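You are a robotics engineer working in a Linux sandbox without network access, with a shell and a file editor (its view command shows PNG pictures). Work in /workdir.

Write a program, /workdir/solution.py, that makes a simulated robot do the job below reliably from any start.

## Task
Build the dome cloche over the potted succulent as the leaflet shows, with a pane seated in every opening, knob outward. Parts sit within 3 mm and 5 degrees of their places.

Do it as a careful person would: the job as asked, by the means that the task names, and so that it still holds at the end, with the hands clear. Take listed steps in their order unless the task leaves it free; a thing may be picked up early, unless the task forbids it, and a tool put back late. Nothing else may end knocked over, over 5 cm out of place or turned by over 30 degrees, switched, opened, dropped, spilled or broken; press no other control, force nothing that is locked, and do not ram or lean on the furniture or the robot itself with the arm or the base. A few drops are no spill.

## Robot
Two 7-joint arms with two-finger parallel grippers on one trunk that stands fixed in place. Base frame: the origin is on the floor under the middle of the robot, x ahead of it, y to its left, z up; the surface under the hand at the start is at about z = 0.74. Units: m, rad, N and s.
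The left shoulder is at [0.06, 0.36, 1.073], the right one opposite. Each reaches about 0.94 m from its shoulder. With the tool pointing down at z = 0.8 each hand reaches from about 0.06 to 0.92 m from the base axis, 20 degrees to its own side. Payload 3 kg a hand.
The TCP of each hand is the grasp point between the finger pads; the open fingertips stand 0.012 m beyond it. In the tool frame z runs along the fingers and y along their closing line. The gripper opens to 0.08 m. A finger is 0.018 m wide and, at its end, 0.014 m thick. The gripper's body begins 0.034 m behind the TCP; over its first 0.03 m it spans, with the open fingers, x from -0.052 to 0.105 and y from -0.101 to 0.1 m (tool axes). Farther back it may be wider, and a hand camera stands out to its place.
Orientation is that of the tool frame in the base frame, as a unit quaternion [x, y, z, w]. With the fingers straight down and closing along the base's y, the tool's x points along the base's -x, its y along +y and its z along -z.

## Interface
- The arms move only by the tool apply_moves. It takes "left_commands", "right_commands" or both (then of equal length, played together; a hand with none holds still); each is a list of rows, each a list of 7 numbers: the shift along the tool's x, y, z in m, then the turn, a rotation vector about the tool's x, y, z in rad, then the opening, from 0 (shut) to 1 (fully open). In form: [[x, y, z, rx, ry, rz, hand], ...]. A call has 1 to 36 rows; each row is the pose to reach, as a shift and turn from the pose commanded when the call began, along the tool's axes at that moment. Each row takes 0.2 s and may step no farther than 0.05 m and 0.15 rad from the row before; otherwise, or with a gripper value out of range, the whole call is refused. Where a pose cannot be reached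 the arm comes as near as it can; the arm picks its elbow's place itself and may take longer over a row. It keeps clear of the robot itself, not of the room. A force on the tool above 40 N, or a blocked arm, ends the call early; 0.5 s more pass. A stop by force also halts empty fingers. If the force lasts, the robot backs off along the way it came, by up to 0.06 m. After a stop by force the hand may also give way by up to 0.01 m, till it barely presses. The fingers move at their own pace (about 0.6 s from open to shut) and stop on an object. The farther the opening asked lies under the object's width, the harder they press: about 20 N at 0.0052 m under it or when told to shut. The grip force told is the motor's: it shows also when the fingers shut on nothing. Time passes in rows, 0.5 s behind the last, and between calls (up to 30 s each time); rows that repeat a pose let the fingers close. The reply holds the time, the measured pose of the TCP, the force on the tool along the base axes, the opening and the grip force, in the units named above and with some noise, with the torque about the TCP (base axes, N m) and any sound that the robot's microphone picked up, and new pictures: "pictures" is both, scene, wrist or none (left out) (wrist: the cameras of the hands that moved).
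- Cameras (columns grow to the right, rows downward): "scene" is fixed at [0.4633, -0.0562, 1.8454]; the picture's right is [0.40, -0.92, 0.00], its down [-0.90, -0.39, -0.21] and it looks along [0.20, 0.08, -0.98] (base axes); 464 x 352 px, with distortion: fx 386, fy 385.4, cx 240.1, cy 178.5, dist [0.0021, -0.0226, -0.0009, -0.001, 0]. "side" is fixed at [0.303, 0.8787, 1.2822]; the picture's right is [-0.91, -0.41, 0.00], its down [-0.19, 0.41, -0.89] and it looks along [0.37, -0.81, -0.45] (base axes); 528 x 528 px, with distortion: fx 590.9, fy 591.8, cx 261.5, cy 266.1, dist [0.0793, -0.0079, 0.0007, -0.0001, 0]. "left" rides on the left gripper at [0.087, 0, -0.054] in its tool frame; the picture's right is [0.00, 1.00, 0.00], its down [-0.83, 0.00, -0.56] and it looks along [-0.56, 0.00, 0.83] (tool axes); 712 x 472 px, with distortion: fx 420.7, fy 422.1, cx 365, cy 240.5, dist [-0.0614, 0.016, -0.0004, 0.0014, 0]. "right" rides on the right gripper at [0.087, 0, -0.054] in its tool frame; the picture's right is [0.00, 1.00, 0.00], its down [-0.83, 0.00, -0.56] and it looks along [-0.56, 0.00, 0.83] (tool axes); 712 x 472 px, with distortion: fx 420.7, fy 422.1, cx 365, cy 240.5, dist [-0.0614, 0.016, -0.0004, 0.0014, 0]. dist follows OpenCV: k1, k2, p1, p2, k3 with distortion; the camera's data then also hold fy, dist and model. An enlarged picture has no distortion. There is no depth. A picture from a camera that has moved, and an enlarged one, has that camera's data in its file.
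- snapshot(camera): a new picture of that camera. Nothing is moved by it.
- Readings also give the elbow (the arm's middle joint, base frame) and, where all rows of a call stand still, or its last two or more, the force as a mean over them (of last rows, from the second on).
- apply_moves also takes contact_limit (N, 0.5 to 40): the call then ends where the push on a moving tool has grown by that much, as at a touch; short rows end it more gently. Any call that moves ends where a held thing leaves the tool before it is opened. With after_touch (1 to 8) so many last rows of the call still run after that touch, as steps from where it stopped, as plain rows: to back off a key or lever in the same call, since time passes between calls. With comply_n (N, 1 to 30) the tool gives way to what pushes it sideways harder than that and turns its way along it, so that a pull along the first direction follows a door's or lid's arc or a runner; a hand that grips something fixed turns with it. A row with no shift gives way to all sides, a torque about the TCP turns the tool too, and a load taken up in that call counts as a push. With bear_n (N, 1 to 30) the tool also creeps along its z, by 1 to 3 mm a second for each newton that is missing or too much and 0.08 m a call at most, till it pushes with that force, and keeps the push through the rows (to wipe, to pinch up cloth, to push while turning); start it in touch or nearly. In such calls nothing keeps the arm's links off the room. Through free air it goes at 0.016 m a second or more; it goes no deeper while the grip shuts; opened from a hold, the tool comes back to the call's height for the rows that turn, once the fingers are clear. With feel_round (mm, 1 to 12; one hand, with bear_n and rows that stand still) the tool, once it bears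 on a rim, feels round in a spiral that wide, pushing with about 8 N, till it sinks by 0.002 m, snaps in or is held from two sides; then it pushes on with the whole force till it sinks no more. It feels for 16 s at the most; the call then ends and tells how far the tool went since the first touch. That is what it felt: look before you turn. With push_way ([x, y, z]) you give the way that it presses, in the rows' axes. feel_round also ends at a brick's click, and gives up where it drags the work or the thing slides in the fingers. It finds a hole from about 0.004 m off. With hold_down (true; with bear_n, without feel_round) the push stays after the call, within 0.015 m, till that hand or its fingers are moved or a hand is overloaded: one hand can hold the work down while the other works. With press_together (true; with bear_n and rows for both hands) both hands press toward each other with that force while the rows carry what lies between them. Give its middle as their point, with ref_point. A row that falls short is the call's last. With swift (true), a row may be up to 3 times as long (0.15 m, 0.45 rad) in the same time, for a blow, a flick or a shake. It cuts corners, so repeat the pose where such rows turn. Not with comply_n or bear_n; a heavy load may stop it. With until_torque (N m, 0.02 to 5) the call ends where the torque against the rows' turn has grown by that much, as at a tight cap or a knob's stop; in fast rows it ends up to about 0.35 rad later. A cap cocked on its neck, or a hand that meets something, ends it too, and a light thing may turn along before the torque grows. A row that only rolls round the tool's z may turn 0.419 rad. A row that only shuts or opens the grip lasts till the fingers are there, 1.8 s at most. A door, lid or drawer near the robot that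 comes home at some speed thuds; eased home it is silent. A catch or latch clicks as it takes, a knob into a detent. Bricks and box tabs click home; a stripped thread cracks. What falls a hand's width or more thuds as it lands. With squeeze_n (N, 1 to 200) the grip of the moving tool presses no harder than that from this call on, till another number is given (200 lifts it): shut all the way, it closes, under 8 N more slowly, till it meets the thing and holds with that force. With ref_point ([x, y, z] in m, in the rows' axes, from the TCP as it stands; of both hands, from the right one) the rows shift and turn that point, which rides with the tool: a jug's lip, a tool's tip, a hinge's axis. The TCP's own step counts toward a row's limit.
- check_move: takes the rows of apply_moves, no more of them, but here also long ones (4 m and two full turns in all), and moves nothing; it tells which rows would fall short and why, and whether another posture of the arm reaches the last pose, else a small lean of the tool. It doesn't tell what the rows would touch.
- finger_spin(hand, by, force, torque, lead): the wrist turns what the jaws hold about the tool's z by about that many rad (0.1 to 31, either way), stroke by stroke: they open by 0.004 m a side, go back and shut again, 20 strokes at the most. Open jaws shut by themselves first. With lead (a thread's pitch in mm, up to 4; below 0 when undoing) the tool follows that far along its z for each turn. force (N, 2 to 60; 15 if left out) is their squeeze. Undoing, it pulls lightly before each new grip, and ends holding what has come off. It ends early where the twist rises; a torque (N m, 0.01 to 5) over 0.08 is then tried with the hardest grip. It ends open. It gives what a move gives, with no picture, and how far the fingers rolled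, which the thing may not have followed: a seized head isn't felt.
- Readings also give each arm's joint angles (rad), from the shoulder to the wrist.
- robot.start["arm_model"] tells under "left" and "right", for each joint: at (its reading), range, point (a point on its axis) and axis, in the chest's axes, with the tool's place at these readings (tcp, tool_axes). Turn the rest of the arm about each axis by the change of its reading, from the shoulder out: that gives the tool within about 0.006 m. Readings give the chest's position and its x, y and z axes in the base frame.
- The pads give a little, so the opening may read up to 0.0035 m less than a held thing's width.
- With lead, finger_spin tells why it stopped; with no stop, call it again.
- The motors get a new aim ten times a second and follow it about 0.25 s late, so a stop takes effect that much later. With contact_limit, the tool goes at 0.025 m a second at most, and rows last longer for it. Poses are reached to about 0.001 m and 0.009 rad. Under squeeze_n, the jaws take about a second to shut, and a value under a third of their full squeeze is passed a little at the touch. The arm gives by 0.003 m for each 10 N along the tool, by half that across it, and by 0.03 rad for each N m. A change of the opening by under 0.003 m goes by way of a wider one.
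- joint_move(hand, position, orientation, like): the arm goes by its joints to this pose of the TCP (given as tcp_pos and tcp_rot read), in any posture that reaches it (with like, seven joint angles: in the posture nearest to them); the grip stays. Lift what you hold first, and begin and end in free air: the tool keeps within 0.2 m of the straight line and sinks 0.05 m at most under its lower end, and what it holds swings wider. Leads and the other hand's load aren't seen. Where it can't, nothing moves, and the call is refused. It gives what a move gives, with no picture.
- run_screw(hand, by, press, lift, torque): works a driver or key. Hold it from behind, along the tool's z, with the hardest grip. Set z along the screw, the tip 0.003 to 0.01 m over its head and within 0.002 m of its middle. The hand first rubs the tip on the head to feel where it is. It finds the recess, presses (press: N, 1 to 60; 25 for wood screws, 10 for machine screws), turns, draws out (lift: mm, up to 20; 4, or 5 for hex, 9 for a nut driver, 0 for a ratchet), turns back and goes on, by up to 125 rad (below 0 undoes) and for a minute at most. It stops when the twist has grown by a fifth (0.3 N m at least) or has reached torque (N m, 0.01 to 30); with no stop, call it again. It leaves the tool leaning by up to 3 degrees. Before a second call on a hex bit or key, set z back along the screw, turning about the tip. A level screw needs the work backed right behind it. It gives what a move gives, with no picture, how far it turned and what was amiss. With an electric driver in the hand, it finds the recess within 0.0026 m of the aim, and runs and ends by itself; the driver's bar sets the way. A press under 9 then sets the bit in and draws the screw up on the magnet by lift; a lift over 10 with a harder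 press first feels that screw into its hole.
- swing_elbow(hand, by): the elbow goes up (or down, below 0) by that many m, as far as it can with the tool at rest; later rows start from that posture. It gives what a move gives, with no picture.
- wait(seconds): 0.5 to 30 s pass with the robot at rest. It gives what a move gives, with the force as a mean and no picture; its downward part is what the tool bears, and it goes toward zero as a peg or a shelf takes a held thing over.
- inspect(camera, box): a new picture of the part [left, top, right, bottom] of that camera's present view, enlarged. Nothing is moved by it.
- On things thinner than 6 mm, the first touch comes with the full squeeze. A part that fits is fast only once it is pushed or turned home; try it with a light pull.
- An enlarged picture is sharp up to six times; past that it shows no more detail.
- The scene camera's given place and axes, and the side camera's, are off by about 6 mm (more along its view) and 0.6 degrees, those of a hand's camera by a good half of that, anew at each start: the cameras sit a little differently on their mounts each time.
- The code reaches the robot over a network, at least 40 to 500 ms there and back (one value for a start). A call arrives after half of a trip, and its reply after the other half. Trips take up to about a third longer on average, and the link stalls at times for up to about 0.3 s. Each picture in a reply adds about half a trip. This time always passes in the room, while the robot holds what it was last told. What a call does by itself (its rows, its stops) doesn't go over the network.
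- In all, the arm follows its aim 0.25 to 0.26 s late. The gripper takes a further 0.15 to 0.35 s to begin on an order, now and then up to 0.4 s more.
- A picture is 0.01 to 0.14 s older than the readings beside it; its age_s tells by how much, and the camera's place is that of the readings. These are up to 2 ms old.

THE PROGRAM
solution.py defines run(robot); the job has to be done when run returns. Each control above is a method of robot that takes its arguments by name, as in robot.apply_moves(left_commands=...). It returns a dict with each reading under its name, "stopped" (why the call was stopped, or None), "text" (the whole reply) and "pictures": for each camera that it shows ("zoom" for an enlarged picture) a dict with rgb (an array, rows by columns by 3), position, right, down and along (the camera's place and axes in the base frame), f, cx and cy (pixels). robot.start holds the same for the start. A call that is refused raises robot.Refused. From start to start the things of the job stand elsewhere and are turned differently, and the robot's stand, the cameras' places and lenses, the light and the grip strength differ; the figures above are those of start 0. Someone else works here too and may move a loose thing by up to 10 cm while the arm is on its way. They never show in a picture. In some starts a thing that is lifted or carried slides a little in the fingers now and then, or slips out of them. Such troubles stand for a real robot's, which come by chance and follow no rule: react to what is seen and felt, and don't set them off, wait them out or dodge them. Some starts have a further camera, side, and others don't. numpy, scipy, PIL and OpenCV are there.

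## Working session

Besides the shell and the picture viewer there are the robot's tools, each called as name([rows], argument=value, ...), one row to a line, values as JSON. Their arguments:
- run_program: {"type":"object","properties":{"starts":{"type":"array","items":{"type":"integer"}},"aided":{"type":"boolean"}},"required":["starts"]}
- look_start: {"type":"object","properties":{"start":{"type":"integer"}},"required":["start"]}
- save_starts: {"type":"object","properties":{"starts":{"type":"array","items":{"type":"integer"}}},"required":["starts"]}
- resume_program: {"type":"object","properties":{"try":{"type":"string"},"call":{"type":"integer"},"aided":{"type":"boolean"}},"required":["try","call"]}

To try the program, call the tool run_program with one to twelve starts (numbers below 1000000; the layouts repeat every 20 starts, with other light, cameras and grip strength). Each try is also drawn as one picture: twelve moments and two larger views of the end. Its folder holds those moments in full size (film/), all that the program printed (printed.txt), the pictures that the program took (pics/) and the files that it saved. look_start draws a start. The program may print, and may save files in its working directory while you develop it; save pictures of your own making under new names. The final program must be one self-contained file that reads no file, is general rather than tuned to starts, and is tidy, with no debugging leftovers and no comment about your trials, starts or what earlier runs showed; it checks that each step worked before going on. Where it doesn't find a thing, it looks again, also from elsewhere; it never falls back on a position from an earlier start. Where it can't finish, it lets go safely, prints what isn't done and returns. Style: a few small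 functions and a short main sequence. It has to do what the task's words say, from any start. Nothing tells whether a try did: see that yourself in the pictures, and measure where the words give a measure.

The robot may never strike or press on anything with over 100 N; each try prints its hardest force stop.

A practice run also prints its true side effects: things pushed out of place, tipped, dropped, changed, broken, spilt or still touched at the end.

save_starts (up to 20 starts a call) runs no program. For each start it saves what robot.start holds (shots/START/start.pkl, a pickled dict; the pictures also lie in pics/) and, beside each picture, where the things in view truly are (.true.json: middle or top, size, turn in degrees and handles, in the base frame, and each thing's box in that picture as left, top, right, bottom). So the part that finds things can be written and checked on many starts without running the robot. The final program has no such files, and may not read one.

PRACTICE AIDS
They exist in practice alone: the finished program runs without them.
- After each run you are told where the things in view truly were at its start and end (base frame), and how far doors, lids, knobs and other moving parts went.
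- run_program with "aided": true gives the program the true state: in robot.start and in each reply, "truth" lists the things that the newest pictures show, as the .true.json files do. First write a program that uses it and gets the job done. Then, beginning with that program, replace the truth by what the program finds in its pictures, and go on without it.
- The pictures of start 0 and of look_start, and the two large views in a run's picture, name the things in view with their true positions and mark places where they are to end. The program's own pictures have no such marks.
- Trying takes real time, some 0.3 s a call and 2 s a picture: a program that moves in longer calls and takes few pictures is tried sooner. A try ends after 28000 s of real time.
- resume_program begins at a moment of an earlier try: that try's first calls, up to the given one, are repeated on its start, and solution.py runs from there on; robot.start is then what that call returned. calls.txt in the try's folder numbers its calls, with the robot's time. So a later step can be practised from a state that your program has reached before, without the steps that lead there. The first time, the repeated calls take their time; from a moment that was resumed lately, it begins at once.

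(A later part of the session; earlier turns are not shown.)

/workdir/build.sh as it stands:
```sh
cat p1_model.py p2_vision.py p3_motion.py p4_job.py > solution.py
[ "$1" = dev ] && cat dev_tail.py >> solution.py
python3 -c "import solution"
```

run_program(starts=[303,322,323,327,328,333], aided=true)

```text
start 303: the program ran to its end; ended at 109 s after 39 calls; force stops 0; side effects: none; picture: runs/023_start303/film.png
truly, at the start (base frame, m): cloche deck middle [0.796, 0.109, 0.751], turned -96.0 degrees; dome frame middle [0.747, 0.402, 0.792], turned -90.0 degrees; potted succulent middle [0.874, -0.106, 0.776], turned 90.0 degrees; five-sided pane middle [0.716, -0.197, 0.757], turned 90.0 degrees; six-sided pane middle [0.637, -0.106, 0.757], turned 127.0 degrees; six-sided pane middle [0.637, -0.284, 0.757], turned 114.0 degrees; six-sided pane middle [0.795, -0.195, 0.757], turned 123.0 degrees; six-sided pane middle [0.874, -0.284, 0.757], turned 120.0 degrees; six-sided pane middle [0.716, -0.284, 0.757], turned 127.0 degrees; five-sided pane middle [0.636, -0.197, 0.757], turned 84.0 degrees; five-sided pane middle [0.716, -0.108, 0.757], turned 93.0 degrees; five-sided pane middle [0.795, -0.108, 0.757], turned 90.0 degrees; five-sided pane middle [0.795, -0.286, 0.757], turned 97.0 degrees; five-sided pane middle [0.873, -0.197, 0.757], turned 84.0 degrees; dome pane board middle [0.755, -0.195, 0.744], turned -90.0 degrees
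truly, at the end (base frame, m): cloche deck middle [0.796, 0.109, 0.751], turned -96.0 degrees; dome frame middle [0.747, 0.402, 0.792], turned -90.0 degrees; potted succulent middle [0.796, 0.109, 0.782], turned 87.0 degrees; five-sided pane middle [0.716, -0.197, 0.757], turned 90.0 degrees; six-sided pane middle [0.637, -0.106, 0.757], turned 127.0 degrees; six-sided pane middle [0.637, -0.284, 0.757], turned 114.0 degrees; six-sided pane middle [0.795, -0.195, 0.757], turned 123.0 degrees; six-sided pane middle [0.874, -0.284, 0.757], turned 120.0 degrees; six-sided pane middle [0.716, -0.284, 0.757], turned 127.0 degrees; five-sided pane middle [0.636, -0.197, 0.757], turned 84.0 degrees; five-sided pane middle [0.716, -0.108, 0.757], turned 93.0 degrees; five-sided pane middle [0.795, -0.108, 0.757], turned 90.0 degrees; five-sided pane middle [0.795, -0.286, 0.757], turned 97.0 degrees; five-sided pane middle [0.873, -0.197, 0.757], turned 84.0 degrees; dome pane board middle [0.755, -0.195, 0.744], turned -90.0 degrees
Trouble: (simulated) the pot slipped out
NOTE pot in

start 322: the program ran to its end; ended at 195 s after 70 calls; force stops 0; side effects: none; picture: runs/023_start322/film.png
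truly, at the start (base frame, m): cloche deck middle [0.794, 0.099, 0.751], turned -91.0 degrees; dome frame middle [0.769, 0.382, 0.792], turned -83.0 degrees; potted succulent middle [0.875, -0.1, 0.776], turned 90.0 degrees; five-sided pane middle [0.716, -0.191, 0.757], turned 90.0 degrees; six-sided pane middle [0.638, -0.099, 0.757], turned 127.0 degrees; six-sided pane middle [0.636, -0.277, 0.757], turned 114.0 degrees; six-sided pane middle [0.795, -0.189, 0.757], turned 123.0 degrees; six-sided pane middle [0.873, -0.278, 0.757], turned 120.0 degrees; six-sided pane middle [0.715, -0.277, 0.757], turned 127.0 degrees; five-sided pane middle [0.637, -0.191, 0.757], turned 84.0 degrees; five-sided pane middle [0.717, -0.102, 0.757], turned 93.0 degrees; five-sided pane middle [0.795, -0.103, 0.757], turned 90.0 degrees; five-sided pane middle [0.795, -0.28, 0.757], turned 97.0 degrees; five-sided pane middle [0.874, -0.192, 0.757], turned 84.0 degrees; dome pane board middle [0.755, -0.189, 0.744], turned -90.0 degrees
truly, at the end (base frame, m): cloche deck middle [0.794, 0.1, 0.751], turned -91.0 degrees; dome frame middle [0.769, 0.382, 0.792], turned -83.0 degrees; potted succulent middle [0.794, 0.101, 0.786], turned 95.0 degrees; five-sided pane middle [0.716, -0.191, 0.757], turned 90.0 degrees; six-sided pane middle [0.638, -0.099, 0.757], turned 127.0 degrees; six-sided pane middle [0.636, -0.277, 0.757], turned 114.0 degrees; six-sided pane middle [0.795, -0.189, 0.757], turned 123.0 degrees; six-sided pane middle [0.873, -0.278, 0.757], turned 120.0 degrees; six-sided pane middle [0.715, -0.277, 0.757], turned 127.0 degrees; five-sided pane middle [0.637, -0.191, 0.757], turned 84.0 degrees; five-sided pane middle [0.717, -0.102, 0.757], turned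 93.0 degrees; five-sided pane middle [0.795, -0.103, 0.757], turned 90.0 degrees; five-sided pane middle [0.795, -0.28, 0.757], turned 97.0 degrees; five-sided pane middle [0.874, -0.192, 0.757], turned 84.0 degrees; dome pane board middle [0.755, -0.189, 0.744], turned -90.0 degrees
Trouble: the pot is not where it was
Trouble: (simulated) the pot slipped out
Trouble: the pot is not seen in the fingers
NOTE pot in

start 323: the program ran to its end; ended at 109 s after 39 calls; force stops 0; side effects: none; picture: runs/023_start323/film.png
truly, at the start (base frame, m): cloche deck middle [0.796, 0.109, 0.751], turned -96.0 degrees; dome frame middle [0.747, 0.401, 0.792], turned -91.0 degrees; potted succulent middle [0.874, -0.106, 0.776], turned 90.0 degrees; five-sided pane middle [0.716, -0.198, 0.757], turned 90.0 degrees; six-sided pane middle [0.637, -0.106, 0.757], turned 127.0 degrees; six-sided pane middle [0.637, -0.284, 0.757], turned 114.0 degrees; six-sided pane middle [0.795, -0.195, 0.757], turned 123.0 degrees; six-sided pane middle [0.874, -0.284, 0.757], turned 120.0 degrees; six-sided pane middle [0.716, -0.284, 0.757], turned 127.0 degrees; five-sided pane middle [0.636, -0.198, 0.757], turned 84.0 degrees; five-sided pane middle [0.716, -0.109, 0.757], turned 93.0 degrees; five-sided pane middle [0.795, -0.109, 0.757], turned 90.0 degrees; five-sided pane middle [0.795, -0.287, 0.757], turned 97.0 degrees; five-sided pane middle [0.873, -0.198, 0.757], turned 84.0 degrees; dome pane board middle [0.755, -0.195, 0.744], turned -90.0 degrees
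truly, at the end (base frame, m): cloche deck middle [0.796, 0.109, 0.751], turned -96.0 degrees; dome frame middle [0.747, 0.401, 0.792], turned -91.0 degrees; potted succulent middle [0.796, 0.109, 0.782], turned 87.0 degrees; five-sided pane middle [0.716, -0.198, 0.757], turned 90.0 degrees; six-sided pane middle [0.637, -0.106, 0.757], turned 127.0 degrees; six-sided pane middle [0.637, -0.284, 0.757], turned 114.0 degrees; six-sided pane middle [0.795, -0.195, 0.757], turned 123.0 degrees; six-sided pane middle [0.874, -0.284, 0.757], turned 120.0 degrees; six-sided pane middle [0.716, -0.284, 0.757], turned 127.0 degrees; five-sided pane middle [0.636, -0.198, 0.757], turned 84.0 degrees; five-sided pane middle [0.716, -0.109, 0.757], turned 93.0 degrees; five-sided pane middle [0.795, -0.109, 0.757], turned 90.0 degrees; five-sided pane middle [0.795, -0.287, 0.757], turned 97.0 degrees; five-sided pane middle [0.873, -0.198, 0.757], turned 84.0 degrees; dome pane board middle [0.755, -0.195, 0.744], turned -90.0 degrees
Trouble: (simulated) the pot slipped out
NOTE pot in

start 327: the program ran to its end; ended at 221 s after 84 calls; force stops 0; side effects: none; picture: runs/023_start327/film.png
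truly, at the start (base frame, m): cloche deck middle [0.809, 0.144, 0.751], turned -89.0 degrees; dome frame middle [0.753, 0.402, 0.792], turned -86.0 degrees; potted succulent middle [0.856, -0.075, 0.776], turned 95.0 degrees; five-sided pane middle [0.707, -0.18, 0.757], turned 95.0 degrees; six-sided pane middle [0.62, -0.095, 0.757], turned 132.0 degrees; six-sided pane middle [0.635, -0.273, 0.757], turned 119.0 degrees; six-sided pane middle [0.785, -0.171, 0.757], turned 128.0 degrees; six-sided pane middle [0.871, -0.253, 0.757], turned 125.0 degrees; six-sided pane middle [0.714, -0.266, 0.757], turned 132.0 degrees; five-sided pane middle [0.628, -0.187, 0.757], turned 89.0 degrees; five-sided pane middle [0.699, -0.091, 0.757], turned 98.0 degrees; five-sided pane middle [0.778, -0.085, 0.757], turned 95.0 degrees; five-sided pane middle [0.793, -0.262, 0.757], turned 102.0 degrees; five-sided pane middle [0.864, -0.167, 0.757], turned 89.0 degrees; dome pane board middle [0.746, -0.174, 0.744], turned -85.0 degrees
truly, at the end (base frame, m): cloche deck middle [0.775, 0.129, 0.751], turned -89.0 degrees; dome frame middle [0.753, 0.402, 0.792], turned -86.0 degrees; potted succulent middle [0.775, 0.129, 0.782], turned 114.0 degrees; five-sided pane middle [0.707, -0.18, 0.757], turned 95.0 degrees; six-sided pane middle [0.62, -0.095, 0.757], turned 132.0 degrees; six-sided pane middle [0.635, -0.273, 0.757], turned 119.0 degrees; six-sided pane middle [0.785, -0.171, 0.757], turned 128.0 degrees; six-sided pane middle [0.871, -0.253, 0.757], turned 125.0 degrees; six-sided pane middle [0.714, -0.266, 0.757], turned 132.0 degrees; five-sided pane middle [0.628, -0.187, 0.757], turned 89.0 degrees; five-sided pane middle [0.699, -0.091, 0.757], turned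 98.0 degrees; five-sided pane middle [0.778, -0.085, 0.757], turned 95.0 degrees; five-sided pane middle [0.793, -0.262, 0.757], turned 102.0 degrees; five-sided pane middle [0.864, -0.167, 0.757], turned 89.0 degrees; dome pane board middle [0.746, -0.174, 0.744], turned -85.0 degrees
Trouble: (simulated) the pot slipped out
Trouble: the fingers met something on the way to the pot
Trouble: the fingers met something on the way to the pot
NOTE pot in

start 328: the program ran to its end; ended at 110 s after 40 calls; force stops 0; side effects: none; picture: runs/023_start328/film.png
truly, at the start (base frame, m): cloche deck middle [0.778, 0.097, 0.751], turned -95.0 degrees; dome frame middle [0.761, 0.387, 0.792], turned -71.0 degrees; potted succulent middle [0.874, -0.106, 0.776], turned 90.0 degrees; five-sided pane middle [0.716, -0.197, 0.757], turned 90.0 degrees; six-sided pane middle [0.637, -0.106, 0.757], turned 127.0 degrees; six-sided pane middle [0.637, -0.284, 0.757], turned 114.0 degrees; six-sided pane middle [0.795, -0.195, 0.757], turned 123.0 degrees; six-sided pane middle [0.874, -0.284, 0.757], turned 120.0 degrees; six-sided pane middle [0.716, -0.284, 0.757], turned 127.0 degrees; five-sided pane middle [0.636, -0.197, 0.757], turned 84.0 degrees; five-sided pane middle [0.716, -0.108, 0.757], turned 93.0 degrees; five-sided pane middle [0.795, -0.108, 0.757], turned 90.0 degrees; five-sided pane middle [0.795, -0.286, 0.757], turned 97.0 degrees; five-sided pane middle [0.873, -0.197, 0.757], turned 84.0 degrees; dome pane board middle [0.755, -0.195, 0.744], turned -90.0 degrees
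truly, at the end (base frame, m): cloche deck middle [0.778, 0.097, 0.751], turned -95.0 degrees; dome frame middle [0.761, 0.387, 0.792], turned -71.0 degrees; potted succulent middle [0.778, 0.097, 0.782], turned 88.0 degrees; five-sided pane middle [0.716, -0.197, 0.757], turned 90.0 degrees; six-sided pane middle [0.637, -0.106, 0.757], turned 127.0 degrees; six-sided pane middle [0.637, -0.284, 0.757], turned 114.0 degrees; six-sided pane middle [0.795, -0.195, 0.757], turned 123.0 degrees; six-sided pane middle [0.874, -0.284, 0.757], turned 120.0 degrees; six-sided pane middle [0.716, -0.284, 0.757], turned 127.0 degrees; five-sided pane middle [0.636, -0.197, 0.757], turned 84.0 degrees; five-sided pane middle [0.716, -0.108, 0.757], turned 93.0 degrees; five-sided pane middle [0.795, -0.108, 0.757], turned 90.0 degrees; five-sided pane middle [0.795, -0.286, 0.757], turned 97.0 degrees; five-sided pane middle [0.873, -0.197, 0.757], turned 84.0 degrees; dome pane board middle [0.755, -0.195, 0.744], turned -90.0 degrees
Trouble: (simulated) the pot slipped out
NOTE pot in

start 333: the program ran to its end; ended at 104 s after 39 calls; force stops 0; side effects: none; picture: runs/023_start333/film.png
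truly, at the start (base frame, m): cloche deck middle [0.751, 0.09, 0.751], turned -89.0 degrees; dome frame middle [0.753, 0.397, 0.792], turned -72.0 degrees; potted succulent middle [0.874, -0.106, 0.776], turned 90.0 degrees; five-sided pane middle [0.716, -0.197, 0.757], turned 90.0 degrees; six-sided pane middle [0.637, -0.106, 0.757], turned 127.0 degrees; six-sided pane middle [0.637, -0.284, 0.757], turned 114.0 degrees; six-sided pane middle [0.795, -0.195, 0.757], turned 123.0 degrees; six-sided pane middle [0.874, -0.284, 0.757], turned 120.0 degrees; six-sided pane middle [0.716, -0.284, 0.757], turned 127.0 degrees; five-sided pane middle [0.636, -0.197, 0.757], turned 84.0 degrees; five-sided pane middle [0.716, -0.108, 0.757], turned 93.0 degrees; five-sided pane middle [0.795, -0.108, 0.757], turned 90.0 degrees; five-sided pane middle [0.795, -0.286, 0.757], turned 97.0 degrees; five-sided pane middle [0.873, -0.197, 0.757], turned 84.0 degrees; dome pane board middle [0.755, -0.195, 0.744], turned -90.0 degrees
truly, at the end (base frame, m): cloche deck middle [0.751, 0.09, 0.751], turned -89.0 degrees; dome frame middle [0.753, 0.397, 0.792], turned -72.0 degrees; potted succulent middle [0.751, 0.09, 0.782], turned 100.0 degrees; five-sided pane middle [0.716, -0.197, 0.757], turned 90.0 degrees; six-sided pane middle [0.637, -0.106, 0.757], turned 127.0 degrees; six-sided pane middle [0.637, -0.284, 0.757], turned 114.0 degrees; six-sided pane middle [0.795, -0.195, 0.757], turned 123.0 degrees; six-sided pane middle [0.874, -0.284, 0.757], turned 120.0 degrees; six-sided pane middle [0.716, -0.284, 0.757], turned 127.0 degrees; five-sided pane middle [0.636, -0.197, 0.757], turned 84.0 degrees; five-sided pane middle [0.716, -0.108, 0.757], turned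 93.0 degrees; five-sided pane middle [0.795, -0.108, 0.757], turned 90.0 degrees; five-sided pane middle [0.795, -0.286, 0.757], turned 97.0 degrees; five-sided pane middle [0.873, -0.197, 0.757], turned 84.0 degrees; dome pane board middle [0.755, -0.195, 0.744], turned -90.0 degrees
Trouble: (simulated) the pot slipped out
NOTE pot in
```

```bash
cd /workdir && sh build.sh dev; for d in runs/023_start*; do echo $d; grep "DROPPED\|MADE\|NOTE\|Trouble\|Not done" $d/log.txt | grep -v simulated | cut -c1-130 | head -8; done
```

```text
runs/023_start303
  DROPPED pot [846.8 -33.8 772.8] y0.0 t0.0
  MADE 14 pot s0.78 [850.9 -33.8 740.5] y-155.7 t5.0 truth ([0.848, -0.033, 0.769], 0)
NOTE pot in
runs/023_start322
Trouble: the pot is not where it was
  MADE 14 pot s0.73 [ 877.1 -130.8  748.3] y37.2 t4.5 truth ([0.875, -0.13, 0.776], 0)
  DROPPED pot [843.7 -41.9 767.1] y0.0 t0.0
  MADE 18 pot s0.69 [843.8 -31.  743.8] y118.4 t5.3 truth ([0.842, -0.031, 0.772], 13)
Trouble: the pot is not seen in the fingers
  MADE 23 pot s0.65 [843.8 -34.1 744.1] y-37.8 t8.2 truth ([0.841, -0.031, 0.772], 13)
NOTE pot in
runs/023_start323
  DROPPED pot [846.4 -33.3 773.4] y0.1 t0.1
  MADE 15 pot s0.81 [849.6 -33.9 740.7] y-120.9 t7.6 truth ([0.846, -0.034, 0.769], 0)
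NOTE pot in
runs/023_start327
  DROPPED pot [832.5 -11.6 774. ] y-0.1 t0.2
  MADE 17 pot s0.80 [833.7 -13.8 744.7] y48.0 t11.7 truth ([0.832, -0.008, 0.772], 13)
Trouble: the fingers met something on the way to the pot
  MADE 21 pot s0.85 [833.1 -13.5 744.4] y36.4 t11.7 truth ([0.832, -0.008, 0.772], 13)
Trouble: the fingers met something on the way to the pot
  MADE 25 pot s0.81 [836.1 -11.2 745. ] y50.2 t10.1 truth ([0.832, -0.008, 0.772], 13)
  MADE 27 pot s0.98 [741.3  74.6 761.8] y135.1 t2.1 truth ([0.74, 0.075, 0.79], 0)
NOTE pot in
runs/023_start328
  DROPPED pot [841.7 -38.6 773.4] y0.0 t0.3
  MADE 15 pot s0.82 [846.  -32.2 741.4] y138.1 t1.8 truth ([0.845, -0.032, 0.769], 0)
NOTE pot in
runs/023_start333
  DROPPED pot [831.4 -38.2 773.2] y0.1 t0.1
  MADE 16 pot s0.70 [831.8 -38.1 741.1] y80.1 t2.9 truth ([0.83, -0.039, 0.769], 0)
NOTE pot in
```

```bash
cd /workdir; tail -c 300 solution.py; grep -A40 "MADE 18" runs/023_start322/log.txt | cut -c1-165 | sed 's/ q\[.*\] / /' | grep -v "<park\|<look\|clear_hands\|deck ok"; tail -16 runs/023_start322/log.txt | cut -c1-165 | sed 's/ q\[.*\] / /'
```

```text
def _logged_measure(self, hand, *a, **k):
    goal = _measure(self, hand, *a, **k); e = between(goal, hand.load.pose); print("  ERR", e[:3, 3] / MM, turn_of(e) / DEG); return goal
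Job.measure = _logged_measure
def run(robot):
    try: _run(robot)
    except Exception: print(traceback.format_exc())
  MADE 18 pot s0.69 [843.8 -31.  743.8] y118.4 t5.3 truth ([0.842, -0.031, 0.772], 13)
t116 r move<travel<pick n7 [804.6 -39.7 843.8] y-164.9 t30.0 e[-0.3 -0.7 -0. ] op63.8/0 F[-0.5  0.1 -0.2] M0.03 
  LOC 19 pot ok s0.82 [841.5 -30.8 742.3] y-0.0 t0.0 moved [ 0.2 -0.2 -1.4] [-0.  0. -0.] (pick<place_pot)
t118 r move<pick<place_pot n4 [828.5 -34.8 796.1] y-164.8 t30.1 e[-1.4  0.3  0.2] op63.8/0 F[ 0.6 -0.3  0.1] M0.02 
t120 r press<pick<place_pot n6 [842.  -31.2 777.2] y-165.2 t30.0 e[ 1.3  0.3 -1.4] op63.5/0 F[ 0.  -0.7  0.5] M0.05 
t122 r grip<pick<place_pot n2 [841.8 -31.4 776.9] y-165.4 t29.9 e[-0.4  0.1  0.1] op47.0/23 F[ 0.5  0.3 -0.3] M0.07 
t123 r move<place_pot<attempt n4 [842.7 -31.8 790.5] y-165.4 t29.9 e[0.5 0.6 0.7] op47.0/23 F[-0.4  0.4 -1.1] M0.02 
t125 r move<place_pot<attempt n4 [842.  -31.6 811.2] y-165.4 t29.9 e[-0.4 -0.4 -0.6] op47.0/23 F[-0.2  0.6 -0.4] M0.02 
t127 r move<insert<place_pot n7 [794.8  43.7 812.2] y-163.5 t30.0 e[-1.  -0.   0.2] op47.0/22 F[-0.8 -0.4 -0.2] M0.03 
  LOC 20 pot NO s0.33 [794.6  44.1 775.3] y1.9 t0.1 moved [ 0.  0. -0.] [ 0.  0. -0.] (measure<insert)
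Trouble: the pot is not seen in the fingers
t131 r move<travel<put_down n5 [842.3 -30.5 810.5] y-165.3 t29.6 e[-0.1 -0.7  1.6] op47.0/23 F[-0.6  1.3 -0.9] M0.04 
t142 r move<release<put_down n6 [804.7 -43.  839.9] y-165.2 t30.3 e[-1.   1.8  1.5] op56.9/0 F[0.6 0.  0.6] M0.01 
  MADE 23 pot s0.65 [843.8 -34.1 744.1] y-37.8 t8.2 truth ([0.841, -0.031, 0.772], 13)
t171 r move<travel<pick n7 [804.6 -41.8 843.1] y-165.0 t30.1 e[-1.   0.9  0.4] op63.6/0 F[ 0.5 -0.4  0.2] M0.05 
  LOC 24 pot ok s0.83 [840.9 -30.6 742.3] y-0.0 t0.0 moved [-0.3  0.4 -1.5] [-0.  0. -0.] (pick<place_pot)
t172 r move<pick<place_pot n4 [828.3 -34.7 796.4] y-165.0 t30.0 e[-0.8  0.4  0.1] op63.6/0 F[-1.1  0.4  0.4] M0.02 
t175 r press<pick<place_pot n6 [840.7 -30.8 776.7] y-165.0 t30.1 e[ 0.6 -0.2 -1.4] op63.5/0 F[ 1.  -0.8  1.4] M0.06 stopped in 
t177 r grip<pick<place_pot n2 [841.1 -31.  776.5] y-165.0 t30.0 e[0.2 0.3 0.3] op46.5/23 F[-0.4  0.4  0.4] M0.03 
t178 r move<place_pot<attempt n4 [841.  -30.5 790.3] y-165.0 t30.0 e[-0.1 -0.5  0.2] op46.5/23 F[ 0.1  0.  -0.8] M0.03 
t180 r move<place_pot<attempt n4 [841.8 -30.7 810.9] y-165.0 t30.0 e[0.8 0.4 0. ] op46.5/23 F[ 0.3 -0.8 -0.1] M0.06 
t182 r move<insert<place_pot n7 [795.1  43.4 812.8] y-163.1 t29.9 e[-0.4  0.6 -0.6] op46.5/23 F[-0.1 -0.3 -0.8] M0.03 
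  LOC 25 pot ok s0.53 [794.5  41.4 775.6] y1.9 t0.2 moved [-1.1  1.8  0.2] [-0. -0. -0.] (measure<insert)
  ERR [ -1.1 -58.4  22.1] [-0.1  0.3 -0.2]
t184 r move<insert<place_pot n4 [793.7 103.1 805.5] y-163.1 t30.2 e[ 0.1 -1.4  0.3] op46.5/22 F[-0.1 -0.2 -0.6] M0.02 
t188 r press<insert<place_pot n15 [793.2 101.6 790.5] y-163.1 t30.2 e[-0.  -0.1 -1.5] op46.5/23 F[-0.9 -0.5  2. ] M0.03 
t172 r move<pick<place_pot n4 [828.3 -34.7 796.4] y-165.0 t30.0 e[-0.8  0.4  0.1] op63.6/0 F[-1.1  0.4  0.4] M0.02 
t175 r press<pick<place_pot n6 [840.7 -30.8 776.7] y-165.0 t30.1 e[ 0.6 -0.2 -1.4] op63.5/0 F[ 1.  -0.8  1.4] M0.06 stopped in 
t177 r grip<pick<place_pot n2 [841.1 -31.  776.5] y-165.0 t30.0 e[0.2 0.3 0.3] op46.5/23 F[-0.4  0.4  0.4] M0.03 
t178 r move<place_pot<attempt n4 [841.  -30.5 790.3] y-165.0 t30.0 e[-0.1 -0.5  0.2] op46.5/23 F[ 0.1  0.  -0.8] M0.03 
t180 r move<place_pot<attempt n4 [841.8 -30.7 810.9] y-165.0 t30.0 e[0.8 0.4 0. ] op46.5/23 F[ 0.3 -0.8 -0.1] M0.06 
t182 r move<insert<place_pot n7 [795.1  43.4 812.8] y-163.1 t29.9 e[-0.4  0.6 -0.6] op46.5/23 F[-0.1 -0.3 -0.8] M0.03 
  LOC 25 pot ok s0.53 [794.5  41.4 775.6] y1.9 t0.2 moved [-1.1  1.8  0.2] [-0. -0. -0.] (measure<insert)
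  LOC 26 deck ok s1.00 [793.6  99.8 739.5] y17.0 t0.1 moved [ 0.3  0.5 -0.5] [-0.1 -0.1  0.1] (measure<insert)
  ERR [ -1.1 -58.4  22.1] [-0.1  0.3 -0.2]
t184 r move<insert<place_pot n4 [793.7 103.1 805.5] y-163.1 t30.2 e[ 0.1 -1.4  0.3] op46.5/22 F[-0.1 -0.2 -0.6] M0.02 
t188 r press<insert<place_pot n15 [793.2 101.6 790.5] y-163.1 t30.2 e[-0.  -0.1 -1.5] op46.5/23 F[-0.9 -0.5  2. ] M0.03 
t189 r release<place_pot<attempt n2 [793.5 100.4 788.5] y-162.5 t30.4 e[-1.1  1.2  1.7] op56.8/0 F[ 0.6  0.1 -0.1] M0.02 
t191 r move<release<place_pot n6 [758.1  90.4 853.3] y-162.6 t30.1 e[ 1.  -1.   0.5] op56.8/0 F[ 0.3  0.7 -0.3] M0.04 
  LOC 27 pot ok s0.61 [793.4 101.5 753.5] y2.0 t0.1 moved [-0.1  1.7  0. ] [-0.  0.  0.] (place_pot<attempt)
t195 r move<travel<park n12 [ 618.5 -241.4  951.1] y149.9 t0.2 e[-0.6  2.  -1.1] op56.8/0 F[ 0.2  0.6 -0.9] M0.02 
NOTE pot in
```

```bash
cd /workdir && ls && cat build.sh && wc -l p*.py dev_tail.py
```

```text
build.sh
crop.py
dev_tail.py
fitframe.py
fitrest.py
framefit.pkl
kin.py
lib0.py
lib12.py
meas.py
mkresume.py
montage.py
old
ov.py
p1_model.py
p2_vision.py
p3_motion.py
p4_job.py
panefit.pkl
pics
pressstat.py
reloc.py
runs
runstat.py
shots
solution.py
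start0
t_col.py
t_col2.py
t_comply.py
t_cut.py
t_drop.py
t_hough.py
t_knob.py
t_light.py
t_loc.py
t_mask.py
t_panedrop.py
t_pot.py
t_pot2.py
t_potdrop.py
t_reach.py
t_share.py
t_spot.py
t_up.py
t_vote.py
t_wb.py
truthlog.py
v
cat p1_model.py p2_vision.py p3_motion.py p4_job.py > solution.py
[ "$1" = dev ] && cat dev_tail.py >> solution.py
python3 -c "import solution"
  204 p1_model.py
  363 p2_vision.py
  178 p3_motion.py
  462 p4_job.py
   16 pressstat.py
   74 dev_tail.py
 1297 total
```

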